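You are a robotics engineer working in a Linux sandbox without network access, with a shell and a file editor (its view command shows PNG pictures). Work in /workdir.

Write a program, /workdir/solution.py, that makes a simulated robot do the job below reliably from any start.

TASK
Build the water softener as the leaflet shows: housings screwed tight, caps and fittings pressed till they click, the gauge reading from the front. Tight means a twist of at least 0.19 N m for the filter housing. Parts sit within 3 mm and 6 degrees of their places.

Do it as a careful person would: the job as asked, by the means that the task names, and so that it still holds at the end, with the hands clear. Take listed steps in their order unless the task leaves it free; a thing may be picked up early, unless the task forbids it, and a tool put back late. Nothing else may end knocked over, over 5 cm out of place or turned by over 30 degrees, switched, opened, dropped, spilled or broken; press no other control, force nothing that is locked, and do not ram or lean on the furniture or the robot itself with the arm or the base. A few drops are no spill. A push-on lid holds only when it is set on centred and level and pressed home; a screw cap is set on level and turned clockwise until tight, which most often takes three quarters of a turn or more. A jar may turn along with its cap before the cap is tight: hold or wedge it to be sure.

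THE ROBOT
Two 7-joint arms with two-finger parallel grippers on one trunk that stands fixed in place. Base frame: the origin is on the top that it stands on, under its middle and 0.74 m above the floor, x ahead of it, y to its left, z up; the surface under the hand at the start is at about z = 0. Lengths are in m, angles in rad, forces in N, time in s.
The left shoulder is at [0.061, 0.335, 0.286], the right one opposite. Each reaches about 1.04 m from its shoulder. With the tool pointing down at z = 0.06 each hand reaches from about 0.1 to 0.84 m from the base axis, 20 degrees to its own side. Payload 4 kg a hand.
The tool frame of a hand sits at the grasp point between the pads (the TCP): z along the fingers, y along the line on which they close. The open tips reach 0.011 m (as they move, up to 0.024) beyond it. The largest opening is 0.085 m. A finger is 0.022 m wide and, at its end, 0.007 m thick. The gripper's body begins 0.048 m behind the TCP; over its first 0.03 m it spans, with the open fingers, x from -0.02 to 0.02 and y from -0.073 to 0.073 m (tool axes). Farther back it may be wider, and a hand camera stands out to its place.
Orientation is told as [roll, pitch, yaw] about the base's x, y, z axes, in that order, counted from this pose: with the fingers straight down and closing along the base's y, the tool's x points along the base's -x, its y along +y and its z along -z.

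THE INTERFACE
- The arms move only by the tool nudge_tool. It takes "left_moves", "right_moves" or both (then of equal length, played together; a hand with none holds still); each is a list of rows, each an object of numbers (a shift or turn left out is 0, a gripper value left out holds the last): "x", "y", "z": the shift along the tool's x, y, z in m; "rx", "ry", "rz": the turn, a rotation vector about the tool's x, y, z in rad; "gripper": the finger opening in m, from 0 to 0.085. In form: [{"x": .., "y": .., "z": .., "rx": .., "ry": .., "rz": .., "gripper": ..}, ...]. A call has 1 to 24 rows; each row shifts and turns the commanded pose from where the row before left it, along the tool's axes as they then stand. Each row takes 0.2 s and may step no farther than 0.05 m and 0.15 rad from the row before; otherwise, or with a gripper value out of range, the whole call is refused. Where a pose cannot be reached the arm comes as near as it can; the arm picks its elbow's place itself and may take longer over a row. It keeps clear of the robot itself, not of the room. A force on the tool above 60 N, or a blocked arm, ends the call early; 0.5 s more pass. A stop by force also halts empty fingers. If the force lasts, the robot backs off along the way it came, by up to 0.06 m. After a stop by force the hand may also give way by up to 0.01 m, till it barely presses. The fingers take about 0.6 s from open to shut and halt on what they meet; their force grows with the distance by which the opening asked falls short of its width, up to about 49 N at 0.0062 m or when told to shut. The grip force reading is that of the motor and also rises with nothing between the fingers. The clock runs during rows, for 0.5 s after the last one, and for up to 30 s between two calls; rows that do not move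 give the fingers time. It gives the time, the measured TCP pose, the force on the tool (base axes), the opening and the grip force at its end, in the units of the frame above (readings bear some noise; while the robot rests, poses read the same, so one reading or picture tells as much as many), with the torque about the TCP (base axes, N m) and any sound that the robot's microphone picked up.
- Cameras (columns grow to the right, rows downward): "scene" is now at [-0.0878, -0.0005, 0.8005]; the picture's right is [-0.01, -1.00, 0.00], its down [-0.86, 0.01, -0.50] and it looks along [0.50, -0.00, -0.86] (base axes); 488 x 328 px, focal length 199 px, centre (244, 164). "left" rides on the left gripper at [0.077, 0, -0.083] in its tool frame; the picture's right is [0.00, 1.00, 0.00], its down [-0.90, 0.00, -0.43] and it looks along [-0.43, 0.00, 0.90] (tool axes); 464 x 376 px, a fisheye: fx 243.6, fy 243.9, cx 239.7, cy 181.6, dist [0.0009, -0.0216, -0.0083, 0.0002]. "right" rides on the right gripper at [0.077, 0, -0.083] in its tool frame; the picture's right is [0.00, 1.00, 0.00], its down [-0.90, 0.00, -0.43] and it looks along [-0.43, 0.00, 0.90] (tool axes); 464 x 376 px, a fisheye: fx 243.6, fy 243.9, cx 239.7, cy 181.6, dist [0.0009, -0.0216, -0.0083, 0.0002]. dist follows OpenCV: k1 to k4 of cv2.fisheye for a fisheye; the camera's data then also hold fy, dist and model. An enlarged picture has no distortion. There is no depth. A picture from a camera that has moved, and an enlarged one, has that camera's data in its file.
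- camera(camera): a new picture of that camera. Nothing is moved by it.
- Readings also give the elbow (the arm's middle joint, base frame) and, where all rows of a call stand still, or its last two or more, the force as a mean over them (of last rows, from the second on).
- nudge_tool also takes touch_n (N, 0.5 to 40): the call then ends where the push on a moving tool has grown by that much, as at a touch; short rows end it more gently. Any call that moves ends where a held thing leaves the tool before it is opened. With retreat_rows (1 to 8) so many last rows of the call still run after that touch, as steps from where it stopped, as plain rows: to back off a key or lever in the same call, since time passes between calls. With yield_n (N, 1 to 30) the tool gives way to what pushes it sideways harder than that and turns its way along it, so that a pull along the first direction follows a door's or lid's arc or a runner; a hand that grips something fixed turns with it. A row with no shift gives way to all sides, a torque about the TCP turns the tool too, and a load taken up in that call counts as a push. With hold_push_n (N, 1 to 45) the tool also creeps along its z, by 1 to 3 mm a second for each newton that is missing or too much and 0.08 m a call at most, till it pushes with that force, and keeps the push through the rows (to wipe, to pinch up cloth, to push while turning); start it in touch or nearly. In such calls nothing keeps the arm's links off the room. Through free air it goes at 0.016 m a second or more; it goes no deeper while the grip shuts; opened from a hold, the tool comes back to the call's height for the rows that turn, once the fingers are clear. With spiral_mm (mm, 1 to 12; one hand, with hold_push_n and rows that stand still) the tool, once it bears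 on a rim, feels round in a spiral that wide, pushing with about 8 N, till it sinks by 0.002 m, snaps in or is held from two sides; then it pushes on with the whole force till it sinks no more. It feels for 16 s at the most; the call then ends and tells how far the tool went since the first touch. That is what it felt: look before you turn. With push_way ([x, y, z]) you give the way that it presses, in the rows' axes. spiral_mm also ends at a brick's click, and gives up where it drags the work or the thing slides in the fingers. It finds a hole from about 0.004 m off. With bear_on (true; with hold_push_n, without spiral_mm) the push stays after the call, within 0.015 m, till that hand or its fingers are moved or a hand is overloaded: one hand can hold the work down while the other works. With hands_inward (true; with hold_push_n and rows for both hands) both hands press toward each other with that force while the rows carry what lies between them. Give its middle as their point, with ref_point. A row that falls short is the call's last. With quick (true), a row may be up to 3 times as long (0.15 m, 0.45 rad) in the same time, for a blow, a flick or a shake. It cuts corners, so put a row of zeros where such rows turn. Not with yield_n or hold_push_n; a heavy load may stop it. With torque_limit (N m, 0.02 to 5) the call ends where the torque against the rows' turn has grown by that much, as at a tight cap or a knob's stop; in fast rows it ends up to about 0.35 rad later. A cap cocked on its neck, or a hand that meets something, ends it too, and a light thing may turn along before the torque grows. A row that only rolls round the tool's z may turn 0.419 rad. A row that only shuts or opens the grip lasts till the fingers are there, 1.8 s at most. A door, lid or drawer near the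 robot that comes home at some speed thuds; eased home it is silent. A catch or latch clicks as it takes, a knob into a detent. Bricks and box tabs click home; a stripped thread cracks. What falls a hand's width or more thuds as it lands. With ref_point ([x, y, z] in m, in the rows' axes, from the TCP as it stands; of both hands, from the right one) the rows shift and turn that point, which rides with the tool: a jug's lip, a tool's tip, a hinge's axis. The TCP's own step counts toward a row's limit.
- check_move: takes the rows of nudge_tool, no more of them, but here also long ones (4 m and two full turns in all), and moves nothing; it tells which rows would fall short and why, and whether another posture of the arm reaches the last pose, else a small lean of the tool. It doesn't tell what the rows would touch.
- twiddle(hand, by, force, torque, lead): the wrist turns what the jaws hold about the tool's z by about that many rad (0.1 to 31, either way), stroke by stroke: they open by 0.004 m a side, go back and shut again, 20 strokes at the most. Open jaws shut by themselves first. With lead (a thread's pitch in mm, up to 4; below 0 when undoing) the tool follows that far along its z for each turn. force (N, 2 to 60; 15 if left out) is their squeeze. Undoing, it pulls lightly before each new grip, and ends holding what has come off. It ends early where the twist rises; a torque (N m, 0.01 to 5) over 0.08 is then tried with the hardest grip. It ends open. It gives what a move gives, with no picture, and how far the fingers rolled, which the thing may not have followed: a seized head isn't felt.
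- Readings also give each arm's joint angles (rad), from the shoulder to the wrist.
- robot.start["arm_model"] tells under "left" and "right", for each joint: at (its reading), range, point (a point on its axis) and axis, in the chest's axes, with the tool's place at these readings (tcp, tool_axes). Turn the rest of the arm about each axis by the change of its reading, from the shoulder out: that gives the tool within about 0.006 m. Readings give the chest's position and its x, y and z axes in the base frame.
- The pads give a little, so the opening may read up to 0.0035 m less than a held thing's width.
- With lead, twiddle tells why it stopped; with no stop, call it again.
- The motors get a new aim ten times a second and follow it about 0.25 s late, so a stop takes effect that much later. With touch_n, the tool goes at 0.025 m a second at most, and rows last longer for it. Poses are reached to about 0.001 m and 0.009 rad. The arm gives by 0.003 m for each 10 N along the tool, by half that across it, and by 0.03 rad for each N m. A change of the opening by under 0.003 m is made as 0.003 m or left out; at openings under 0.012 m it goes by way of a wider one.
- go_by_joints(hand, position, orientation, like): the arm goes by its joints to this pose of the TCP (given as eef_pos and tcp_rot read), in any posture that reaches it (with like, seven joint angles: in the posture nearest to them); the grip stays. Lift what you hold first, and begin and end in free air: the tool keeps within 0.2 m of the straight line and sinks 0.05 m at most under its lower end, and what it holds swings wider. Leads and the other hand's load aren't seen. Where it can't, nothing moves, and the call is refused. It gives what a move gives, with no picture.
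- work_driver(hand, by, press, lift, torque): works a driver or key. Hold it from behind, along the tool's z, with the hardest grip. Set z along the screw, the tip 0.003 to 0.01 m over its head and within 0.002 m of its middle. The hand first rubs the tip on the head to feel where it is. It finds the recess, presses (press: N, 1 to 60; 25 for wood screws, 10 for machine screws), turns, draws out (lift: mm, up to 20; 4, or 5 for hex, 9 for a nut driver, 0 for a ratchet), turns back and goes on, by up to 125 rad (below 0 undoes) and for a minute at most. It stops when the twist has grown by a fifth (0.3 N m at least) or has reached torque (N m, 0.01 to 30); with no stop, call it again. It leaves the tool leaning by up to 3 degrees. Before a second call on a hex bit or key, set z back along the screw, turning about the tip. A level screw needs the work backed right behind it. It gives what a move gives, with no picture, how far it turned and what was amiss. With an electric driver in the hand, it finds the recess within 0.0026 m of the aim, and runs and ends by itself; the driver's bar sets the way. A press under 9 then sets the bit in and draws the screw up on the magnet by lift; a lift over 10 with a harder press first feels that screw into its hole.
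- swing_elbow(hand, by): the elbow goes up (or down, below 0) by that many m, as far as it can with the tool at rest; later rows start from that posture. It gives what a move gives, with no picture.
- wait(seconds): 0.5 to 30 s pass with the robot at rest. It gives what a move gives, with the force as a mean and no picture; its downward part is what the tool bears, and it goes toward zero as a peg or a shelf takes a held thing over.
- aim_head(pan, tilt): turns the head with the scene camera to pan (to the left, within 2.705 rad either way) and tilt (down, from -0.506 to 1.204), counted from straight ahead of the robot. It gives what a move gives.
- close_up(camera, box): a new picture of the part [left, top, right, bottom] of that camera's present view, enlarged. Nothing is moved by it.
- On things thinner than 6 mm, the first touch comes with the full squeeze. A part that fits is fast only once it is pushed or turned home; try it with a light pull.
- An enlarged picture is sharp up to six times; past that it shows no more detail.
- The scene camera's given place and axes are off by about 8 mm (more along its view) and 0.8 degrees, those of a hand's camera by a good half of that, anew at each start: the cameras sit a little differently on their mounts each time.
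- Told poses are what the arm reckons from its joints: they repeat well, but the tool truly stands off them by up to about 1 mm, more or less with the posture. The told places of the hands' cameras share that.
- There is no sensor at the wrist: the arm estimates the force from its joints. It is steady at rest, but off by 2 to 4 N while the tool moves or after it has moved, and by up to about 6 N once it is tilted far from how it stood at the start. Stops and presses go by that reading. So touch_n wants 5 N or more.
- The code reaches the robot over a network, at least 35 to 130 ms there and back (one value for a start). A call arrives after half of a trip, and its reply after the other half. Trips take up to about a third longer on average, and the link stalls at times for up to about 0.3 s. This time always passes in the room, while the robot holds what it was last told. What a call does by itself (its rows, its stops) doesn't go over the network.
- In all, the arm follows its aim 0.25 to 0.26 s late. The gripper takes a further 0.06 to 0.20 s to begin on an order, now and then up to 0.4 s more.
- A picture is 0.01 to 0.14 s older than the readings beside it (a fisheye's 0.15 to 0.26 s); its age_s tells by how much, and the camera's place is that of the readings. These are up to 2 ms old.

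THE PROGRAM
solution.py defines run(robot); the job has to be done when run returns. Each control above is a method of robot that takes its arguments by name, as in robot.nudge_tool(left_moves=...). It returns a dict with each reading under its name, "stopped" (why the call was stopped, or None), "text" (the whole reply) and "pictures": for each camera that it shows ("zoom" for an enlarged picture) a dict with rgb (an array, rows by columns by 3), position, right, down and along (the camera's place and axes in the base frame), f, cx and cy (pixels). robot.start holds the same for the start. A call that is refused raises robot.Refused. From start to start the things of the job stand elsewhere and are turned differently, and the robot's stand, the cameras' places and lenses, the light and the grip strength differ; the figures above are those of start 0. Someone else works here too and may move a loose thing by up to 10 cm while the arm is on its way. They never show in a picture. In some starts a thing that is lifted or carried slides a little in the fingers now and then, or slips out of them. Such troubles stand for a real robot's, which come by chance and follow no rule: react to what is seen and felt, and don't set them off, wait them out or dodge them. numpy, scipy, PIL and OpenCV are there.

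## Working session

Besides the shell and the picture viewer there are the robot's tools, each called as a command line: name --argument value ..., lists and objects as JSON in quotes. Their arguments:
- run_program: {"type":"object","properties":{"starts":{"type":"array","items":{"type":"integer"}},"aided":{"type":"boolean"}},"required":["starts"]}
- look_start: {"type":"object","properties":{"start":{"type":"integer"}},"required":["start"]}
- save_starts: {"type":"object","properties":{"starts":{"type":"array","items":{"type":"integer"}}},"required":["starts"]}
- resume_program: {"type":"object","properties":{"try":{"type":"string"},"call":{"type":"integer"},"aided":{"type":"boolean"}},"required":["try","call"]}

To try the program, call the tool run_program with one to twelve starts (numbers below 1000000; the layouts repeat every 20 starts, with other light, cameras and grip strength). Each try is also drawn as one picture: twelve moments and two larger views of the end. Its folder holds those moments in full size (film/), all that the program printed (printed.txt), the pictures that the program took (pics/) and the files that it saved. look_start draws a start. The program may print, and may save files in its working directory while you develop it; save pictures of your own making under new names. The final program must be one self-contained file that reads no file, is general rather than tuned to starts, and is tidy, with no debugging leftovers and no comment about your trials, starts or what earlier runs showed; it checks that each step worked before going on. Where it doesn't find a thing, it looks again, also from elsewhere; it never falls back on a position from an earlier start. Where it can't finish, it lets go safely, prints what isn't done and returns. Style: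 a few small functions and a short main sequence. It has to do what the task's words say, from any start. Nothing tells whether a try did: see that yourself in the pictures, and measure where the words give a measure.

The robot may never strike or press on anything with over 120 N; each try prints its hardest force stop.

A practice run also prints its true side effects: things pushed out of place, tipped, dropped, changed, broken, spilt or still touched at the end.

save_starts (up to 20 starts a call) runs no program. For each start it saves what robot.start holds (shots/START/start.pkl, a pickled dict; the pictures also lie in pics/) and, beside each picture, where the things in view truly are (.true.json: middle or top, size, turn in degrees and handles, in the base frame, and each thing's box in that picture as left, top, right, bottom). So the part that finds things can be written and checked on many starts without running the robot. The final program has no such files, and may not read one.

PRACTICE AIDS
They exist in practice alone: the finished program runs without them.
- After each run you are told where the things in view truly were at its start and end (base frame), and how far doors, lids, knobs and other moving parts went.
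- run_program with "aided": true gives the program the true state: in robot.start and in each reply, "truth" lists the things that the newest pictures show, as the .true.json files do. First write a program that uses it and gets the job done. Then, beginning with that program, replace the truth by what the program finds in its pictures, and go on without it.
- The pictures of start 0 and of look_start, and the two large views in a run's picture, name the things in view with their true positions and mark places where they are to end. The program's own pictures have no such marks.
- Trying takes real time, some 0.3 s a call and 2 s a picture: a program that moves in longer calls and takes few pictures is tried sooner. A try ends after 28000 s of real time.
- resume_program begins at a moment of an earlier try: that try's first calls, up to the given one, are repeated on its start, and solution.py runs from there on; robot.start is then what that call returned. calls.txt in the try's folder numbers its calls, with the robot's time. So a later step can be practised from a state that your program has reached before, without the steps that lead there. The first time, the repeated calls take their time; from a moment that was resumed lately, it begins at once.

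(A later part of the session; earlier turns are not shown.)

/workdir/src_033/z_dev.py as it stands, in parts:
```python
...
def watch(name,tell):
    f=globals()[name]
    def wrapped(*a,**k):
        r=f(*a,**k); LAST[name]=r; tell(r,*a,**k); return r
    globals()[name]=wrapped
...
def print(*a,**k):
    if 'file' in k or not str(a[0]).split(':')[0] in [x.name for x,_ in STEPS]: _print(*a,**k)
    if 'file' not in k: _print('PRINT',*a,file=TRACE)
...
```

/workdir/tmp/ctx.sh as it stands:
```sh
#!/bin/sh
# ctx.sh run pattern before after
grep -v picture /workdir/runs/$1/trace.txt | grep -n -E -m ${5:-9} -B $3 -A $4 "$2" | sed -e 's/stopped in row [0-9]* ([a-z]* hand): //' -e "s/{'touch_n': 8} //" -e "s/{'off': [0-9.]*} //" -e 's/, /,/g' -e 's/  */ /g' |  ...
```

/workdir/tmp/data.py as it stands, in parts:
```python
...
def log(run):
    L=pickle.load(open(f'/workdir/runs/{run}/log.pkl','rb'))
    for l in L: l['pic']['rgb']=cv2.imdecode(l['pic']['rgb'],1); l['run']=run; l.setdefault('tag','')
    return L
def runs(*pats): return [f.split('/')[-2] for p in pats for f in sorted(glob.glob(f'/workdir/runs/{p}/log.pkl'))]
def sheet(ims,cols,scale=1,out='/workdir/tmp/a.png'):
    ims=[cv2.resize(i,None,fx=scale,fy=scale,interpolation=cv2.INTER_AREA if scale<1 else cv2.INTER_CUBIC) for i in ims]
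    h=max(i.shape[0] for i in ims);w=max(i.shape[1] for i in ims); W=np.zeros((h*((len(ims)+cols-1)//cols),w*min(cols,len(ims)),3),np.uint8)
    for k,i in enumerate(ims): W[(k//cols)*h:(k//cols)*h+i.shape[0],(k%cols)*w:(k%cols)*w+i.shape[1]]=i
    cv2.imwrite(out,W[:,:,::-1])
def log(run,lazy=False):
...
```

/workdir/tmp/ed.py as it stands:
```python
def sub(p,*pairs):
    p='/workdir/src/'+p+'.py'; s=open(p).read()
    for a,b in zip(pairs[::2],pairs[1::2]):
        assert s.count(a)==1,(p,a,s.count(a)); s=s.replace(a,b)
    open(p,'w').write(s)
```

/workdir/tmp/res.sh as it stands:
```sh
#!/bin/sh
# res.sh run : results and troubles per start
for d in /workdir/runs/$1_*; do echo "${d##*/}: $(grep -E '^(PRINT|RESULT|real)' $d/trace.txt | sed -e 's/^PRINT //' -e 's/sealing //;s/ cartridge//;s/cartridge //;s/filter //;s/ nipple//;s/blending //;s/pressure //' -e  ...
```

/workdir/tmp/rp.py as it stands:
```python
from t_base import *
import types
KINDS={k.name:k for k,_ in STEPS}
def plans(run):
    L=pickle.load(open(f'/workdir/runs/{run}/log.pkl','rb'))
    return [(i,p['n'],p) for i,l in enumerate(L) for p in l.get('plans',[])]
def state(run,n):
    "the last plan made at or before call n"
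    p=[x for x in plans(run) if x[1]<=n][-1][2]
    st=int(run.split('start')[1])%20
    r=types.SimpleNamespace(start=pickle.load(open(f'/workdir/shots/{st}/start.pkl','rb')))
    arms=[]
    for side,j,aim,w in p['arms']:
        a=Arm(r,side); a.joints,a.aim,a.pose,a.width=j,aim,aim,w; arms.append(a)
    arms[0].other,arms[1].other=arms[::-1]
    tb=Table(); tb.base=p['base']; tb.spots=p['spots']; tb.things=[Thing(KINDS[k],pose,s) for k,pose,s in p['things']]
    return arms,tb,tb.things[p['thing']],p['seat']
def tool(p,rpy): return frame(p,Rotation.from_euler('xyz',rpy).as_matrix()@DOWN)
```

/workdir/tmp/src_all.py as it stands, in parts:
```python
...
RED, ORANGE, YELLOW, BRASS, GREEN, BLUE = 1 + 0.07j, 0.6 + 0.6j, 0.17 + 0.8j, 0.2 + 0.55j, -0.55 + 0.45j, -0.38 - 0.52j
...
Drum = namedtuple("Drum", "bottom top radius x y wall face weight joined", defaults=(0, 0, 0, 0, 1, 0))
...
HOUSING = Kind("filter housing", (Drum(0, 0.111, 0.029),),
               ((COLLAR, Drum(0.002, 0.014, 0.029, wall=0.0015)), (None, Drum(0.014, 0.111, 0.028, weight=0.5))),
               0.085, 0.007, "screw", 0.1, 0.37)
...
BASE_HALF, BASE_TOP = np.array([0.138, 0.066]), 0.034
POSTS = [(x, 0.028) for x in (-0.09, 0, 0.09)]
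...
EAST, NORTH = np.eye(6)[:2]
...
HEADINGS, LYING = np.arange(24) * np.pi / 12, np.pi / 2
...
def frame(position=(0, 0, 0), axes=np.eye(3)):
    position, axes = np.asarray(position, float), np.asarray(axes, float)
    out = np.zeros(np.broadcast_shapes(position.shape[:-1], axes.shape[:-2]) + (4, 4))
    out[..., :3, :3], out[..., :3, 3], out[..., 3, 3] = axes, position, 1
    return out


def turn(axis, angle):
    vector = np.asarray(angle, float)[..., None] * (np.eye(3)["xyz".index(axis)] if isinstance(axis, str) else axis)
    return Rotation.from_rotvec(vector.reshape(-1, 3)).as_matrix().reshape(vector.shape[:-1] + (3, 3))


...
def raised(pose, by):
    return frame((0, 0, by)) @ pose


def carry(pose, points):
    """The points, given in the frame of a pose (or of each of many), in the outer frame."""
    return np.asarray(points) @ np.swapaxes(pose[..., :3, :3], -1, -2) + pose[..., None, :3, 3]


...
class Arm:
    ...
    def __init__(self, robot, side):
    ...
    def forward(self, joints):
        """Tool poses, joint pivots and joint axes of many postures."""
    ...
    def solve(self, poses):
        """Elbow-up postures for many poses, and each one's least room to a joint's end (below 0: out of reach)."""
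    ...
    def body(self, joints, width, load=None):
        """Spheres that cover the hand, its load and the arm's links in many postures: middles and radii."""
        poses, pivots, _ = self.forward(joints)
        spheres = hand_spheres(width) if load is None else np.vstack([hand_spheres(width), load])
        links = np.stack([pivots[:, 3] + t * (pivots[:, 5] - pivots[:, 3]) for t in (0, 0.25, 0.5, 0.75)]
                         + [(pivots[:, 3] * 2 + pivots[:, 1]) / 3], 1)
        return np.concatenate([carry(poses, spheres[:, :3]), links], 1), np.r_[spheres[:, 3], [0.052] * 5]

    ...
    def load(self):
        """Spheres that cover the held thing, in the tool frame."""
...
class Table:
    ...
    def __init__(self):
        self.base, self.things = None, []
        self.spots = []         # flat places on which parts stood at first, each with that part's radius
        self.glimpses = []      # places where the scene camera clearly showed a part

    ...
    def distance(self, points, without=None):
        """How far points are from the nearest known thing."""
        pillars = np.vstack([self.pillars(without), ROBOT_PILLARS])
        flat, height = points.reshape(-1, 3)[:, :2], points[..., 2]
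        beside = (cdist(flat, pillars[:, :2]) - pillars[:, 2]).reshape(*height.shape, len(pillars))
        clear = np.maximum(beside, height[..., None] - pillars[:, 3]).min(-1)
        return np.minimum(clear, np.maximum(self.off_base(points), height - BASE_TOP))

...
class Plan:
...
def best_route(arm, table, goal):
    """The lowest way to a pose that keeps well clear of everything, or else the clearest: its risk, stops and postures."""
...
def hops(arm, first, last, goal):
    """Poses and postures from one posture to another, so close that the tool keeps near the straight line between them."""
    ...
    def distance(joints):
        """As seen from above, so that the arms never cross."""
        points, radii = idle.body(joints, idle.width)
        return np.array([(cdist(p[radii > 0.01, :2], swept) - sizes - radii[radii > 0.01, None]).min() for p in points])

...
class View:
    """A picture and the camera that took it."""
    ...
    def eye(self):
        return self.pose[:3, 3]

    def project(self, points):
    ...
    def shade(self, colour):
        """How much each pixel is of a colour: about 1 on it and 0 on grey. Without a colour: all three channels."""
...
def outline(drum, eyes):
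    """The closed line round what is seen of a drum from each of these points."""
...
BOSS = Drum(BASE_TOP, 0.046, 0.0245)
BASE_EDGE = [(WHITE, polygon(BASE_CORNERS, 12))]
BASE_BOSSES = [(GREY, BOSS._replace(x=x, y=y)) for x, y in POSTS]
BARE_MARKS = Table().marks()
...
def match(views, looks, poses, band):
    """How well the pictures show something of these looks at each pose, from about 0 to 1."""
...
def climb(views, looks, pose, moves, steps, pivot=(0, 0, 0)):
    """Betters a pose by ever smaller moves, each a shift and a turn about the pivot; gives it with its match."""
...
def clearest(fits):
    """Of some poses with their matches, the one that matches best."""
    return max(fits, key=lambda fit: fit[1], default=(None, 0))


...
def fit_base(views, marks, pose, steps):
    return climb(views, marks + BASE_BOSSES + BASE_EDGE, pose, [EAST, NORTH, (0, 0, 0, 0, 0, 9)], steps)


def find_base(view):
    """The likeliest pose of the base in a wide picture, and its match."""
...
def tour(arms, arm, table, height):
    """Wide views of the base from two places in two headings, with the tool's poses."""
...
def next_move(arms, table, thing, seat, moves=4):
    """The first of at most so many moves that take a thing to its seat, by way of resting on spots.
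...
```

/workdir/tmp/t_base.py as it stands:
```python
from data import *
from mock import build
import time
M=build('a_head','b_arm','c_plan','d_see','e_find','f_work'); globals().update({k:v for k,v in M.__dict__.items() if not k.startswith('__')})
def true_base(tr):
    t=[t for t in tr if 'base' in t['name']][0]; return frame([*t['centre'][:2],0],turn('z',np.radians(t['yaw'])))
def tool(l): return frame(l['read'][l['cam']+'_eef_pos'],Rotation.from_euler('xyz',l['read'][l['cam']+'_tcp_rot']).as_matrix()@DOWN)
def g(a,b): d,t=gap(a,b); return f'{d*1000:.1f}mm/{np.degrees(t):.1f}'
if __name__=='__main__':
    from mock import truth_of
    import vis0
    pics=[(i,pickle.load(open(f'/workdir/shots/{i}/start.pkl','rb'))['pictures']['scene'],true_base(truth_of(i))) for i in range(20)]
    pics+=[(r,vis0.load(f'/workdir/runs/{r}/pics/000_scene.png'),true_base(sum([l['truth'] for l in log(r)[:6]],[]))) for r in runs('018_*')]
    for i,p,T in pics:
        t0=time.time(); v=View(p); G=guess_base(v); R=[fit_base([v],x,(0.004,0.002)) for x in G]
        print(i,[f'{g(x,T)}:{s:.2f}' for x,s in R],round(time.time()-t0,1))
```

```bash
cd /workdir/tmp && cat > t_c2.py <<'E'
from t_base import *
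import re
TOP=np.array([(x,y,0.034) for x in np.linspace(-0.09,0.09,10) for y in (-0.02,-0.012)])
BOS=np.array([(x+0.016*np.cos(a),0.028+0.016*np.sin(a),0.046) for x in (-.09,0,.09) for a in np.arange(8)*np.pi/4])
def hue(c): l=np.log(c+10.); return np.array([l[0]-l[1],l[1]-l[2]])
rows=[]
for r in runs('03[1-4]_*'):
    try: L=log(r,True)
    except Exception as e: print(r,e); continue
    tr=open(f'/workdir/runs/{r}/trace.txt').read()
    m=re.findall(r'calibrate (\d+) \S+ \[ *(\S+) +(\S+) *\] (\S+)',tr)
    if not m: continue
    T=frame((float(m[0][1]),float(m[0][2]),0),turn('z',np.radians(float(m[0][3]))))
    for cam,k in zip(dict.fromkeys(l['cam'] for l in L if 'calibrate_arm' in l['who']),m):
        H=[];B=[];C=[]
        for l in [l for l in L if 'calibrate_arm' in l['who'] and l['cam']==cam][:4]:
            p=load(l); v=View(p); rough=fit_base([v],BARE_MARKS,T,(0.008,0.004,0.002))[0]
            def col(P):
                px=np.clip(v.project(carry(rough,P)).round().astype(int),0,(463,375)); return np.median(p['rgb'][px[:,1],px[:,0]],0)
            C.append(col(TOP)); H.append(hue(col(TOP))); B.append(hue(col(BOS)))
        rows.append((r,cam,int(k[0]),np.mean(C,0),np.mean(H,0),np.std(H,0),np.mean(B,0),np.std(B,0)))
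pickle.dump(rows,open('cast.pkl','wb'))
rows.sort(key=lambda x:x[2])
for x in rows[:14]+rows[-5:]: print(x[0],x[1],x[2],x[3].round(),*[np.round(y*100).astype(int) for y in x[4:]])
H=np.array([x[4] for x in rows]);B=np.array([x[6] for x in rows]); print(len(rows),H.mean(0)*100,H.std(0)*100,B.mean(0)*100,B.std(0)*100,(H-B).std(0)*100, H.min(0),H.max(0))
E
OMP_NUM_THREADS=1 python t_c2.py
```

```text
034_start103 right 9 [217. 238. 251.] [-9 -5] [0 1] [-11  -8] [0 0]
031_start58 right 22 [255. 255. 255.] [0 0] [0 0] [-5 -6] [0 0]
034_start117 right 22 [210. 209. 210.] [0 0] [1 0] [-2 -3] [1 1]
031_start58 left 23 [253. 253. 254.] [0 0] [0 0] [-2 -2] [1 1]
033_start79 left 23 [204. 211. 216.] [-3 -2] [0 0] [-4 -3] [1 0]
032_start62 left 24 [218. 225. 239.] [-3 -6] [1 1] [-4 -8] [1 1]
033_start75 right 24 [205. 216. 227.] [-5 -5] [0 0] [-7 -8] [0 0]
031_start54 left 25 [254. 254. 254.] [0 0] [0 0] [0 0] [0 1]
031_start57 right 25 [210. 215. 219.] [-2 -2] [1 1] [-4 -5] [1 1]
031_start43 left 26 [194. 194. 195.] [0 0] [1 0] [-1 -3] [1 1]
031_start48 left 26 [230. 231. 233.] [ 0 -1] [1 1] [-2 -5] [1 2]
031_start52 left 26 [224. 230. 240.] [-2 -4] [1 0] [-3 -7] [1 1]
031_start53 left 26 [232. 236. 241.] [-2 -2] [1 1] [-4 -6] [0 0]
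032_start48 left 26 [230. 230. 234.] [ 0 -1] [1 1] [-2 -6] [1 2]
034_start106 left 28 [202. 195. 192.] [3 2] [0 1] [3 0] [1 0]
034_start107 right 28 [182. 183. 180.] [-1  2] [0 1] [-1  0] [1 1]
034_start115 right 28 [200. 207. 216.] [-3 -4] [1 0] [-3 -7] [1 1]
034_start115 left 28 [200. 210. 223.] [-5 -6] [1 1] [-4 -9] [1 2]
034_start119 right 28 [233. 233. 239.] [ 0 -2] [0 1] [-1 -5] [1 1]
87 [-0.88 -0.84] [2.64 2.52] [-1.69 -3.13] [3.36 3.33] [1.19 1.2 ] [-0.09 -0.06] [0.06 0.05]
```

```bash
cd /workdir/tmp && cat > e1.py <<'E'
from ed import sub
sub('d_see','''    def __init__(self, picture, correction=np.eye(4)):''','''    def __init__(self, picture, correction=np.eye(4), gains=1):''',
'''np.log(cv2.GaussianBlur(picture["rgb"].astype(np.float32), (0, 0), 0.7) + 10)''',
'''np.log(cv2.GaussianBlur(np.minimum(picture["rgb"] * np.float32(gains), 255), (0, 0), 0.7) + 10)''',
'''def sight_marks(''','''def white_balance(view, base):
    """The gains that give the base's bosses their true grey in a camera's pictures."""
    spots = carry(base, [(x + 0.016 * np.cos(way), y + 0.016 * np.sin(way), BOSS.top) for x, y in POSTS for way in HEADINGS])
    logs = np.median([map_coordinates(view.logs[..., i], view.project(spots).T[::-1], order=1, mode="nearest") for i in range(3)], 1)
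    return np.exp(np.max(logs - BOSS_TINT) - (logs - BOSS_TINT))


def sight_marks(''',
'''BOSS = Drum(BASE_TOP, 0.046, 0.0245)''','''BOSS, BOSS_TINT = Drum(BASE_TOP, 0.046, 0.0245), (0, 0.017, 0.048)''',
'''def calibrate(shots, base):
    """The camera's true place on the tool and the base's pose, from wide pictures of the base with their tool poses."""
    sights = []
    for picture, tool in shots:
        view = View(picture)
''','''def calibrate(shots, base):
    """The camera's true place on the tool and the base's pose, from wide views of the base with their tool poses."""
    sights = []
    for view, tool in shots:
''')
sub('b_arm','''self.lens, self.mount = View(robot.start["pictures"][side]), np.eye(4)''','''self.lens, self.mount, self.gains = View(robot.start["pictures"][side]), np.eye(4), 1''',
'''["pictures"][self.side], correction)''','''["pictures"][self.side], correction, self.gains)''',
'''["pictures"]["zoom"], correction)''','''["pictures"]["zoom"], correction, self.gains)''')
sub('e_find','''    """Finds how the hand's camera sits on the tool; gives the base's pose as this arm sees it."""
    for _ in range(3):
        shots = list(tour(arms, arm, table, 0.18))
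        rough, clear = clearest(find_base(view) for view, _ in shots[::-3])
        if clear > 0.4:
            mount, base, sights, miss = calibrate([(view.picture, tool) for view, tool in shots], rough)
            table.base = base
            if sights >= 16 and miss < 0.6:
                arm.mount = mount
                return base
''','''    """Finds how the hand's camera sits on the tool and tints its pictures; gives the base's pose as this arm sees it."""
    for enough in (20, 16, 12):
        shots = list(tour(arms, arm, table, 0.18))
        rough, clear = clearest(find_base(view) for view, _ in shots[::-3])
        gains = np.median([white_balance(view, rough) for view, _ in shots], 0)
        mount, base, sights, miss = calibrate([(View(view.picture, gains=gains), tool) for view, tool in shots], rough)
        if sights >= enough and miss < 0.6:
            arm.mount, arm.gains, table.base = mount, gains, base
            return base
        if clear > 0.4:
            table.base = rough
''','''    if clear < 0.45:''','''    if clear < 0.3:''')
E
python e1.py; cat > t_c3.py <<'E'
from t_base import *
rows=sorted(pickle.load(open('cast.pkl','rb')),key=lambda x:x[2]); G={}
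for r,cam,k,*_ in rows[:12]+sorted(rows,key=lambda x:-x[6].sum())[:5]:
    L=log(r,True); shots=[(View(load(l)),tool(l)) for l in [l for l in L if 'calibrate_arm' in l['who'] and l['cam']==cam][:4]]
    rough,clear=clearest(find_base(v) for v,_ in shots[::-3])
    gains=np.median([white_balance(v,rough) for v,_ in shots],0); G[r,cam]=gains
    a=calibrate([(View(v.picture),t) for v,t in shots],rough); b=calibrate([(View(v.picture,gains=gains),t) for v,t in shots],rough)
    tr=[t for l in L[6:12] for t in l['truth'] if 'base' in t['name']]
    print(r,cam,f'{clear:.2f}',gains,a[2],f'{a[3]:.2f}',b[2],f'{b[3]:.2f}',g(a[1],b[1]),*((g(a[1],true_base(tr)),g(b[1],true_base(tr))) if tr else ()))
pickle.dump(G,open('gains.pkl','wb'))
E
OMP_NUM_THREADS=1 python t_c3.py
```

```text
034_start103 right 0.38 [1.16 1.05 1.  ] 9 0.31 18 0.24 0.5mm/0.0 2.3mm/0.2 2.3mm/0.2
031_start58 right 0.57 [1.07 1.03 1.  ] 22 0.24 22 0.25 0.0mm/0.0 1.2mm/0.4 1.2mm/0.4
034_start117 right 0.54 [1. 1. 1.] 22 0.27 22 0.27 0.0mm/0.0 1.9mm/0.4 1.9mm/0.4
031_start58 left 0.68 [1.01 1.   1.  ] 23 0.23 23 0.23 0.0mm/0.0 0.4mm/0.4 0.4mm/0.4
033_start79 left 0.61 [1.03 1.01 1.  ] 23 0.28 23 0.28 0.0mm/0.0
032_start62 left 0.57 [1.07 1.05 1.  ] 24 0.22 24 0.24 0.0mm/0.0 0.5mm/0.2 0.5mm/0.2
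033_start75 right 0.55 [1.11 1.05 1.  ] 24 0.11 27 0.13 0.0mm/0.1
031_start54 left 0.79 [1.   1.02 1.05] 25 0.18 25 0.21 0.0mm/0.0 0.8mm/0.4 0.8mm/0.3
031_start57 right 0.47 [1.06 1.03 1.  ] 25 0.25 24 0.18 0.1mm/0.1 0.8mm/0.4 0.9mm/0.3
031_start43 left 0.79 [1.   1.02 1.02] 26 0.20 26 0.18 0.0mm/0.0 0.2mm/0.4 0.2mm/0.4
031_start48 left 0.81 [1.02 1.02 1.  ] 26 0.20 26 0.20 0.0mm/0.0 1.0mm/0.6 1.0mm/0.6
031_start52 left 0.80 [1.06 1.03 1.  ] 26 0.16 26 0.17 0.0mm/0.0 1.1mm/0.1 1.1mm/0.1
031_start46 left 0.84 [1.   1.08 1.15] 28 0.19 28 0.23 0.0mm/0.0 0.4mm/0.4 0.4mm/0.4
031_start55 left 0.83 [1.   1.06 1.13] 28 0.21 28 0.21 0.0mm/0.0 1.1mm/0.3 1.2mm/0.3
032_start55 left 0.83 [1.   1.06 1.13] 28 0.19 28 0.18 0.0mm/0.0 1.1mm/0.2 1.2mm/0.2
033_start63 right 0.82 [1.   1.08 1.13] 27 0.19 26 0.16 0.1mm/0.1
032_start67 right 0.79 [1.   1.07 1.11] 28 0.27 27 0.26 0.0mm/0.0 0.4mm/0.3 0.4mm/0.3
```

```bash
cd /workdir/tmp && cat > t_c1.py <<'E'
from t_base import *
G=pickle.load(open('gains.pkl','rb'))
L=log(sys.argv[1],True); T=true_base(sum([l['truth'] for l in L[6:10]],[])); ims=[]
for i in sys.argv[2:]:
    l=L[int(i)]; p=load(l); v=View(p,gains=G[sys.argv[1],l['cam']])
    rough,s=fit_base([v],BARE_MARKS,T,(0.008,0.004,0.002,0.001))
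    print(i,g(rough,T),f'{s:.2f}','edge',f'{match([v],BASE_EDGE,rough[None],0.0015)[0]:.2f}',[f"{climb([v],[m],rough,[EAST,NORTH],0.002/2**np.arange(5))[1]:.2f}" for m in BASE_BOSSES+BARE_MARKS])
    im=cv2.resize(np.clip(np.exp(v.logs)-10,0,255).astype(np.uint8),None,fx=2,fy=2)
    for c,sh in BASE_EDGE+BASE_BOSSES+BARE_MARKS:
        P=outline(sh,carry(np.linalg.inv(rough),[v.eye]))[0] if isinstance(sh,Drum) else sh
        for x,y in (v.project(carry(rough,P))+.5)*2: cv2.circle(im,(int(x),int(y)),1,(255,0,0),-1)
    ims.append(im[:560,130:830]); ims.append(cv2.cvtColor(cv2.resize(np.clip(v.shade(BRASS)[...,0]*200,0,255).astype(np.uint8),None,fx=2,fy=2),cv2.COLOR_GRAY2RGB)[:560,130:830])
sheet(ims[:4],2)
E
python t_c1.py 034_start103 6 8 7 9 10 13;
```

```text
6 10.0mm/0.5 0.29 edge 0.47 ['0.44', '0.46', '0.48', '0.56', '0.27', '0.57', '0.58']
8 2.0mm/1.5 0.26 edge 0.23 ['0.44', '0.46', '0.45', '0.69', '0.09', '0.52', '0.66']
7 10.8mm/0.5 0.44 edge 0.65 ['0.52', '0.41', '0.48', '0.54', '0.03', '0.54', '0.55']
9 9.4mm/0.5 0.27 edge 0.34 ['0.46', '0.39', '0.47', '0.15', '0.79', '0.75', '0.77']
10 1.0mm/1.0 0.29 edge 0.30 ['0.51', '0.45', '0.46', '0.64', '0.10', '0.54', '0.61']
13 12.0mm/0.5 0.45 edge 0.70 ['0.53', '0.43', '0.49', '0.57', '0.18', '0.54', '0.56']
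```

View /workdir/tmp/a.png

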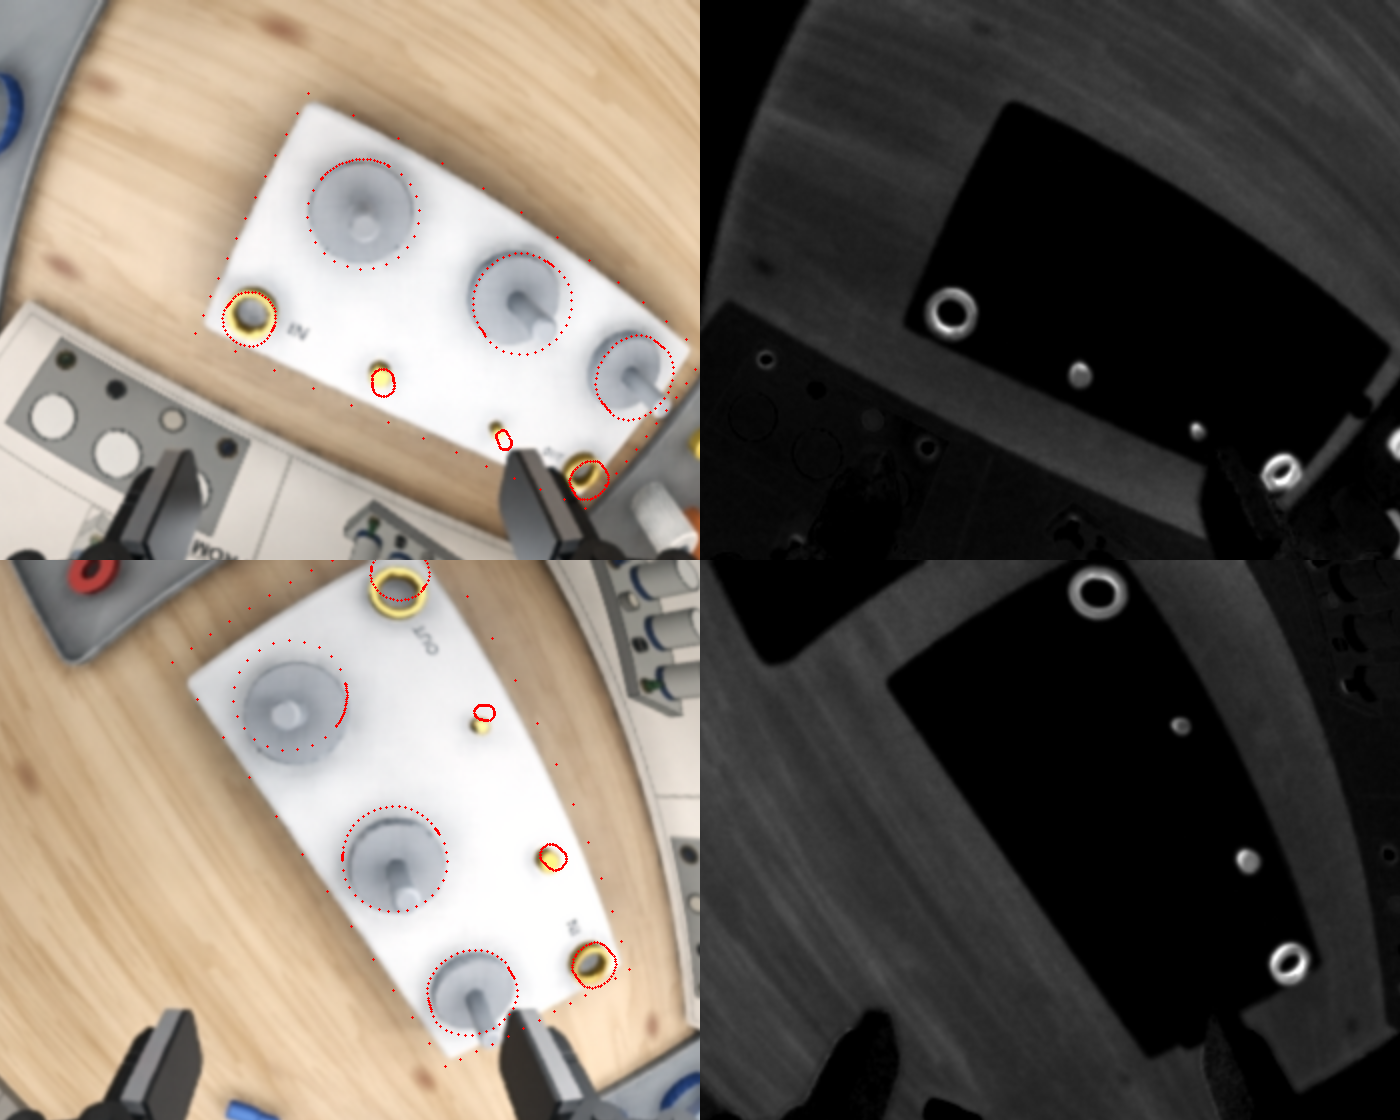

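```bash
cd /workdir/tmp && cat > e1.py <<'E'
from ed import sub
sub('d_see','''def fit_base(views, marks, pose, steps):
    return climb(views, marks + BASE_BOSSES + BASE_EDGE, pose, [EAST, NORTH, (0, 0, 0, 0, 0, 9)], steps)''','''def fit_base(views, marks, pose, steps, *moves):
    return climb(views, marks + BASE_BOSSES + BASE_EDGE, pose, [EAST, NORTH, (0, 0, 0, 0, 0, 9), *moves], steps)''',
'''base, (0.008, 0.004, 0.002, 0.001))
''','''base, (0.008, 0.004, 0.002, 0.001), 2 * UP)
''','''BASE_BOSSES + BARE_MARKS, 0.45)]''','''BASE_BOSSES + BARE_MARKS, 0.4)]''')
sub('a_head','EAST, NORTH = np.eye(6)[:2]','EAST, NORTH, UP = np.eye(6)[:3]')
sub('z_dev',"watch('fit_base',lambda r,v,m,p,steps:","watch('fit_base',lambda r,v,m,p,steps,*a:")
E
python e1.py; sed -i "s/,g(a\[1\],b\[1\]),/,b[0][:3,3]*1000,/" t_c3.py; OMP_NUM_THREADS=1 python t_c3.py
```

```text
034_start103 right 0.38 [1.16 1.05 1.  ] 25 0.19 28 0.22 [  8.22   0.16 -11.45] 2.2mm/0.3 2.1mm/0.3
031_start58 right 0.57 [1.07 1.03 1.  ] 25 0.19 25 0.22 [-4.63 -1.19  5.93] 1.2mm/0.5 1.2mm/0.5
034_start117 right 0.54 [1. 1. 1.] 28 0.21 28 0.20 [-3.94 -3.47 11.92] 1.9mm/0.4 1.9mm/0.4
031_start58 left 0.68 [1.01 1.   1.  ] 25 0.20 25 0.18 [0.08 1.03 6.06] 0.4mm/0.4 0.4mm/0.4
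033_start79 left 0.61 [1.03 1.01 1.  ] 25 0.22 25 0.21 [-2.6   1.32  7.66]
032_start62 left 0.57 [1.07 1.05 1.  ] 27 0.22 27 0.22 [-0.81  1.49  8.73] 0.6mm/0.2 0.6mm/0.1
033_start75 right 0.55 [1.11 1.05 1.  ] 26 0.14 27 0.14 [ 1.06  3.72 -7.65]
031_start54 left 0.79 [1.   1.02 1.05] 26 0.19 25 0.18 [2.25 1.82 2.15] 0.8mm/0.3 0.8mm/0.4
031_start57 right 0.47 [1.06 1.03 1.  ] 27 0.22 27 0.20 [  5.58  -1.87 -11.5 ] 0.9mm/0.3 0.9mm/0.3
031_start43 left 0.79 [1.   1.02 1.02] 26 0.23 26 0.19 [-0.53  0.32 -4.89] 0.3mm/0.5 0.3mm/0.4
031_start48 left 0.81 [1.02 1.02 1.  ] 27 0.20 27 0.19 [-0.35  4.42  4.24] 0.9mm/0.6 1.0mm/0.6
031_start52 left 0.80 [1.06 1.03 1.  ] 26 0.14 26 0.17 [-3.74  3.57  1.92] 1.1mm/0.1 1.1mm/0.2
031_start46 left 0.84 [1.   1.08 1.15] 28 0.20 28 0.22 [ 4.92 -0.17 -1.9 ] 0.4mm/0.4 0.4mm/0.4
031_start55 left 0.83 [1.   1.06 1.13] 28 0.23 28 0.21 [-3.52 -3.34 -3.82] 1.1mm/0.3 1.2mm/0.3
032_start55 left 0.83 [1.   1.06 1.13] 28 0.19 28 0.19 [-3.89 -3.61 -3.96] 1.1mm/0.2 1.2mm/0.2
033_start63 right 0.82 [1.   1.08 1.13] 28 0.20 28 0.17 [-5.62  1.7  -4.42]
032_start67 right 0.79 [1.   1.07 1.11] 28 0.24 28 0.24 [-2.13  0.44  4.77] 0.3mm/0.4 0.4mm/0.4
```

```bash
cd /workdir/tmp && ./res.sh 034; ./ctx.sh 034_start114 "stopped on its way" 22 12 1
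```

```text
034_start100: ring: let fall;4 ring: blocked;[ok ring 105];sediment: let fall;5 sediment: regrasp;3 sediment: it did not go on to its seat;sediment: regrasp;sediment: blocked;sediment: gone;[FAIL sediment 229 True];the sediment could not be fitted;cap: let fall;[ok cap 72];inlet: let fall;[ok inlet 136];knob: let fall;[ok knob 89];gauge: let fall;[ok gauge 85];real 3853 cpu 306;
034_start101: ring: let fall;2 ring: regrasp;ring: gone;ring: noclose;ring: regrasp;ring: there is no free way for the hand;[ok ring 152];sediment: let fall;[ok sediment 75];cap: let fall;cap: blocked;cap: noclose;cap: regrasp;8 cap: no hand gets at it;[FAIL cap 69 True];the cap could not be fitted;12 cap: no hand gets at it;[FAIL cap 11 False];the cap could not be fitted;housing: it did not screw tight;knob: let fall;2 knob: it is not to be seen;[FAIL knob 1011 True];the knob could not be fitted;real 3572 cpu 320;
034_start103: real 88 cpu 12;
034_start106: ring: let fall;[ok ring 66];resin: let fall;11 resin: noclose;[FAIL resin 185 True];the resin could not be fitted;cap: let fall;[ok cap 96];cap: let fall;[ok cap 77];housing: let fall;housing: there is no free way for the hand;housing: gone;[ok housing 138];inlet: let fall;[ok inlet 121];outlet: blocked;outlet: let fall;[ok outlet 137];knob: let fall;2 knob: regrasp;[ok knob 133];real 3733 cpu 357;
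034_start107: ring: gone;sediment: let fall;[ok sediment 122];carbon: let fall;[ok carbon 66];cap: gone;cap: let fall;[ok cap 86];cap: let fall;[ok cap 83];outlet: blocked;gauge: let fall;11 gauge: regrasp;[FAIL gauge 137 True];the gauge could not be fitted;real 3562 cpu 400;
034_start112: ring: let fall;2 ring: SLIP;ring: noclose;ring: regrasp;ring: noclose;ring: blocked;ring: noclose;ring: regrasp;2 ring: noclose;ring: regrasp;[FAIL ring 172 True];the ring could not be fitted;3 ring: noclose;ring: regrasp;ring: blocked;ring: regrasp;ring: blocked;ring: regrasp;ring: SLIP;ring: regrasp;ring: SLIP;ring: blocked;[FAIL ring 156 False];the ring could not be fitted;ring: blocked;ring: SLIP;ring: gone;2 ring: blocked;ring: SLIP;ring: gone;ring: SLIP;ring: gone;3 ring: blocked;[FAIL ring 193 False];the ring could not be fitted;12 inlet: no hand gets at it;[FAIL inlet 13 True];the inlet could not be fitted;12 outlet: no hand gets at it;[FAIL outlet 11 False];the outlet could not be fitted;11 gauge: blocked;gauge: let fall;[FAIL gauge 186 True];the gauge could not be fitted;real 2302 cpu 263;
034_start114: ring: gone;sediment: let fall;[ok sediment 81];cap: let fall;[ok cap 70];cap: let fall;[ok cap 70];knob: let fall;4 knob: regrasp;knob: the arm was stopped on its way;4 knob: blocked;2 knob: regrasp;[FAIL knob 215 True];the knob could not be fitted;12 gauge: the base is not to be seen;[FAIL gauge 413 False];the gauge could not be fitted;real 4718 cpu 359;
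034_start115: carbon: let fall;2 carbon: noclose;[ok carbon 123];cap: let fall;4 cap: blocked;cap: noclose;cap: blocked;3 cap: noclose;2 cap: blocked;[FAIL cap 172 True];the cap could not be fitted;cap: noclose;cap: regrasp;10 cap: no hand gets at it;[FAIL cap 35 False];the cap could not be fitted;housing: let fall;housing: SLIP;[ok housing 109];outlet: gone;outlet: there is no free way for the hand;[ok outlet 115];gauge: regrasp;gauge: it did not click;2 gauge: regrasp;real 3639 cpu 329;
034_start117: cap: let fall;[ok cap 66];housing: let fall;[ok housing 92];knob: let fall;[ok knob 68];gauge: let fall;[ok gauge 72];real 3034 cpu 227;
034_start119: ring: let fall;ring: blocked;[ok ring 78];cap: let fall;[ok cap 150];cap: let fall;cap: regrasp;cap: gone;cap: there is no free way for the hand;3 cap: regrasp;2 cap: there is no free way for the hand;cap: gone;[ok cap 533];10 cap: there is no free way for the hand;cap: gone;cap: let fall;[FAIL cap 217 True];the cap could not be fitted;outlet: let fall;[ok outlet 122];gauge: SLIP;gauge: regrasp;real 4305 cpu 364;
708-805 1581.5 R grip<recover<_run [0.6849,-0.2999,0.1049] [-0.002,-0.754,-1.309] F [-0.3,-2.5,-1.3] w 0.0524 0.1 
709-806 1582.9 R slide<rise<recover<_run [0.6843,-0.3,0.1648] [-0.002,-0.752,-1.309] F [-0.2,-0.2,-1.0] w 0.0524 0.2 
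710-== plan blending knob right final cost 3.7 width 0.026 lean 0.3 0.3 [ 0.4307 -0.2113 0.034 ] cpu 249
711-807 1585.3 R swing<travel<go<approach [0.6618,-0.2964,0.0984] [0.202,-0.18,-2.037] F [-1.3,-2.1,-2.3] w 0.0524 0.0 
712-808 1587.4 R swing<travel<go<approach [0.6874,-0.3125,0.1062] [0.002,0.3,-2.878] F [-0.7,0.5,-1.1] w 0.0524 0.1 
713-809 1588.4 R grip<approach<pick<bring [0.6874,-0.3123,0.1062] [0.002,0.3,-2.88] F [-0.3,0.0,-0.5] w 0.0405 0.0 
714- examine blending knob 1 0.82 [ 0.687 -0.3099 0.014 ] tilt 180
715-PRINT blending knob: it needs another grasp
716-812 1590.9 R grip<recover<_run [0.6874,-0.3123,0.1062] [0.002,0.3,-2.88] F [-0.4,0.2,-0.6] w 0.0524 0.0 
717-813 1592.3 R slide<rise<recover<_run [0.6876,-0.3129,0.1667] [0.002,0.302,-2.88] F [1.1,-0.4,-0.6] w 0.0524 0.0 
718-== plan blending knob right aside cost 20.2 width 0.026 lean 0.9 0.67 [0.1736 0.074 0.017 ] cpu 259
719-814 1606.3 R swing<travel<go<approach [0.672,-0.3062,0.1035] [-0.007,0.899,2.873] F [0.2,0.6,-0.4] w 0.0524 0.1 
720-815 1607.3 R grip<approach<pick<bring [0.6729,-0.3059,0.1034] [-0.007,0.901,2.873] F [0.8,1.3,0.0] w 0.0405 0.1 
721- examine blending knob 1 0.61 [ 0.6876 -0.3096 0.014 ] tilt 180
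722-818 1611.2 R slide<approach<pick<bring [0.6736,-0.3065,0.0578] [0.007,0.902,2.883] F [0.8,1.4,1.7] w 0.0405 0.0 
723- examine blending knob 2 0.59 [ 0.6874 -0.3096 0.014 ] tilt 180
724-821 1614.3 R slide<approach<pick<bring [0.6729,-0.3057,0.0332] [-0.005,0.899,2.882] F [1.3,-0.6,-1.5] w 0.0405 0.1 
725-822 1615.5 R grip<pick<bring<_run [0.6729,-0.3056,0.0331] [-0.005,0.899,2.882] F [1.3,-0.7,-1.3] w 0.0256 51.5 
726-823 1616.5 R slide<rise<pick<bring [0.6733,-0.3068,0.063] [-0.005,0.899,2.882] F [1.8,0.4,1.4] w 0.0256 51.3 
727-824 1617.8 R slide<travel<set_down<bring [0.6732,-0.3053,0.1422] [-0.007,0.899,2.88] F [0.6,-0.7,-1.3] w 0.0256 51.0 
728-825 1627.2 R swing<travel<set_down<bring [0.2791,-0.2042,0.142] [0.178,0.253,2.419] F [-0.4,0.4,-1.3] w 0.0256 51.9 
729-826 1629.4 R swing<travel<set_down<bring [0.2625,-0.1921,0.1352] [0.127,0.155,2.459] F [0.7,-0.4,0.2] w 0.0256 51.6 STOP stopped (right hand): the arm was blocked (hand on something outside) 
730:PRINT blending knob: the arm was stopped on its way
731-827 1630.4 R slide<rise<put_aside<recover [0.2625,-0.1919,0.1644] [0.131,0.168,2.466] F [-1.4,-0.6,-2.0] w 0.0256 51.4 
732-828 1632.8 R swing<travel<go<put_aside [0.5005,-0.2797,0.1433] [0.101,0.531,2.32] F [-0.1,0.9,-1.0] w 0.0256 51.5 
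733-829 1635.2 R swing<travel<go<put_aside [0.7385,-0.3666,0.1432] [-0.005,0.897,2.098] F [0.7,0.3,-0.2] w 0.0256 51.3 
734-830 1636.4 R slide<travel<go<put_aside [0.7389,-0.3661,0.0629] [-0.003,0.899,2.1] F [0.4,0.6,-1.2] w 0.0256 51.5 
735-831 1640.2 R slide<lower<put_aside<recover [0.7388,-0.3668,0.0328] [-0.004,0.897,2.098] F [-1.6,0.5,0.3] w 0.0256 51.8 STOP touch 
736-832 1641.2 R grip<release<put_aside<recover [0.7388,-0.3668,0.0327] [-0.004,0.897,2.098] F [-1.3,0.2,-0.3] w 0.0396 0.0 
737-833 1642.2 R grip<recover<_run [0.7388,-0.3668,0.0327] [-0.004,0.897,2.098] F [-1.4,0.2,-0.2] w 0.0517 0.0 
738-834 1643.4 R slide<rise<recover<_run [0.7376,-0.3669,0.0926] [-0.003,0.895,2.1] F [-1.2,1.4,-0.1] w 0.0517 0.0 
739-== plan blending knob right aside cost 18.9 width 0.026 lean 0.9 0.67 [0.2266 0.0384 0.017 ] cpu 268
740-835 1652.9 L slide<travel<make_room<go [0.2697,0.2649,0.3205] [0.0,0.0,-1.049] F [0.6,1.9,-2.3] w 0.0377 0.0 
741-836 1654.8 L swing<travel<make_room<go [0.2019,0.3444,0.3202] [0.0,0.0,-0.527] F [2.2,2.1,-0.9] w 0.0377 0.0 
742-837 1657.5 L swing<travel<make_room<go [0.1345,0.4237,0.4402] [-0.002,-0.005,-0.004] F [0.6,0.7,-2.3] w 0.0377 0.1 
```

```bash
cd /workdir/tmp && grep -E "^82[3-7] " ../runs/034_start114/trace.txt | cut -c1-220; grep -E "^ *(82[4-6])\b" ../runs/034_start114/calls.txt | cut -c1-400; cat > t_x.py <<'E'
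from rp import *
import re
arms,tb,th,seat=state('034_start114',813)
print(tb.base[:2,3],np.degrees(np.arctan2(tb.base[1,0],tb.base[0,0])),[(t.kind.name,t.middle) for t in tb.things if t.kind is HOUSING])
a=[a for a in arms if a.side=='right'][0]
A=tool([0.6732,-0.3053,0.1422],[-0.007,0.899,2.88]); B=tool([0.2791,-0.2042,0.142],[0.178,0.253,2.419])
j,_=a.solve(np.array([A,B])); print(j); js=np.linspace(*j,12); P=a.forward(js)[0]; pts,r=a.body(js,0.026)
print(np.column_stack([P[:,:3,3],(tb.distance(pts,th)-r).min(1)])*1000)
E
python t_x.py; ls ../runs/034_start114 ../runs/034_start114/film
```

```text
823 1616.5 R slide<rise<pick<bring  [0.6733, -0.3068, 0.063] [-0.005, 0.899, 2.882] F [1.8, 0.4, 1.4] w 0.0256 51.3  
824 1617.8 R slide<travel<set_down<bring  [0.6732, -0.3053, 0.1422] [-0.007, 0.899, 2.88] F [0.6, -0.7, -1.3] w 0.0256 51.0  
825 1627.2 R swing<travel<set_down<bring {'off': 0.01} [0.2791, -0.2042, 0.142] [0.178, 0.253, 2.419] F [-0.4, 0.4, -1.3] w 0.0256 51.9  
826 1629.4 R swing<travel<set_down<bring {'off': 1.53} [0.2625, -0.1921, 0.1352] [0.127, 0.155, 2.459] F [0.7, -0.4, 0.2] w 0.0256 51.6 STOP stopped (right hand): the arm was blocked (hand on something outside) 
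827 1630.4 R slide<rise<put_aside<recover  [0.2625, -0.1919, 0.1644] [0.131, 0.168, 2.466] F [-1.4, -0.6, -2.0] w 0.0256 51.4  
824 1617.8 s nudge_tool
825 1627.2 s go_by_joints
826 1629.4 s go_by_joints
[ 0.41 -0.16] -25.92078434327296 [('filter housing', array([ 0.43, -0.13,  0.09])), ('filter housing', array([ 0.34, -0.09,  0.09])), ('filter housing', array([ 0.51, -0.17,  0.09]))]
[[ 0.22  0.65 -0.    2.05 -0.77 -0.54  0.38]
 [ 0.83  0.26 -0.    2.25  0.34  0.83 -1.83]]
[[ 673.17 -303.94  142.26   50.84]
 [ 651.32 -240.81  134.04   33.82]
 [ 618.23 -186.07  126.1     1.82]
 [ 576.39 -142.14  118.67  -12.17]
 [ 528.8  -110.68  112.14  -19.49]
 [ 478.7   -92.48  107.    -17.63]
 [ 429.32  -87.43  103.86  -26.56]
 [ 383.65  -94.56  103.4    -6.45]
 [ 344.21 -112.17  106.33  -33.34]
 [ 312.86 -137.97  113.32  -18.04]
 [ 290.7  -169.29  125.01   17.42]
 [ 278.01 -203.33  141.9    29.11]]
../runs/034_start114:
calls.txt
film
film.png
log.pkl
pics
printed.txt
solution.py
trace.txt

../runs/034_start114/film:
00_0s.png
01_44s.png
02_122s.png
03_263s.png
04_400s.png
05_570s.png
06_871s.png
07_1264s.png
08_1555s.png
09_1819s.png
10_2236s.png
11_2586s.png
```

```bash
cd /workdir/tmp && cat > t_x.py <<'E'
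from rp import *
import re
arms,tb,th,seat=state('034_start114',813)
L=log('034_start114',True); l=[l for l in L if l['n']<=822][-1]; print(l['n'],l['read']['right_joint angles'])
plan=next_move(arms,tb,th,seat); a=plan.arm; print(plan.goal[:3,3],plan.cost)
a.aim=a.pose=tool([0.6733,-0.3068,0.063],[-0.005,0.899,2.882]); a.joints=a.solve(a.aim[None])[0][0]; a.width=0.0256; a.held=th,np.linalg.inv(plan.grasp); print(a.joints)
risk,stops,joints=best_route(a,tb,raised(plan.goal@plan.grasp,0.03)); print(risk,[s[:3,3] for s in stops]); print(joints)
for leg in zip(joints,joints[1:],stops[1:]): print([(p[:3,3],j) for p,j in hops(a,*leg)])
for i in range(len(joints)-1):
    js=np.linspace(*joints[i:i+2],12); P=a.forward(js)[0]; pts,r=a.body(js,0.026)
    print(np.column_stack([P[:,:3,3],(tb.distance(pts,th)-r).min(1)]).T.round(3)*1000)
E
python t_x.py; grep -E "refine|examine" ../runs/034_start114/trace.txt | tail -42 | grep refine | head -5
```

```text
820 [0.216, 0.871, -0.01, 2.054, -0.606, -0.721, 0.171]
[ 0.68 -0.3   0.02] 17.6596017999355
[ 0.22  0.85 -0.    2.06 -0.58 -0.7   0.15]
0.0 [array([ 0.67, -0.31,  0.1 ]), array([ 0.68, -0.3 ,  0.1 ]), array([ 0.68, -0.29,  0.1 ])]
[[ 0.22  0.75 -0.    2.06 -0.65 -0.62  0.25]
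 [-0.    0.7  -0.    1.67 -0.29  0.38  1.35]
 [ 0.37  0.88 -0.    1.42  0.87  0.94  1.15]]
[(array([ 0.68, -0.3 ,  0.1 ]), array([-0.  ,  0.7 , -0.  ,  1.67, -0.29,  0.38,  1.35]))]
[(array([ 0.64, -0.27,  0.06]), array([0.19, 0.79, 0.  , 1.54, 0.29, 0.66, 1.25])), (array([ 0.68, -0.29,  0.1 ]), array([ 0.37,  0.88, -0.  ,  1.42,  0.87,  0.94,  1.15]))]
[[ 673.  679.  684.  687.  690.  691.  691.  690.  688.  685.  681.  675.]
 [-305. -298. -291. -286. -282. -279. -278. -278. -281. -285. -290. -298.]
 [ 102.   97.   93.   90.   88.   88.   88.   89.   91.   94.   97.  102.]
 [  28.   29.   34.   39.   45.   51.   59.   66.   74.   78.   82.   82.]]
[[ 675.  666.  657.  649.  643.  639.  638.  640.  645.  653.  663.  676.]
 [-298. -286. -278. -274. -272. -273. -276. -280. -285. -288. -291. -291.]
 [ 102.   92.   82.   75.   69.   65.   64.   66.   70.   77.   88.  101.]
 [  82.   73.   64.   56.   45.   36.   30.   27.   26.   25.   24.   24.]]
    refine 4 marks 0 off 0.0 mm 0.0 [ 0.4135 -0.2481] -37.7 | true [0.129, -0.16] -59.0
    refine 4 marks 0 off 0.0 mm 0.0 [ 0.4135 -0.1551] -25.9 | true [0.129, -0.16] -59.0
    refine 1 marks 0 off 0.0 mm 0.0 [ 0.4135 -0.1551] -25.9 | true [0.129, -0.16] -59.0
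    refine 1 marks 0 off 0.0 mm 0.0 [ 0.4135 -0.1551] -25.9 | true [0.129, -0.16] -59.0
    refine 4 marks 0 off 0.0 mm 0.0 [ 0.4775 -0.1881] -48.8 | true [0.129, -0.16] -59.0
```

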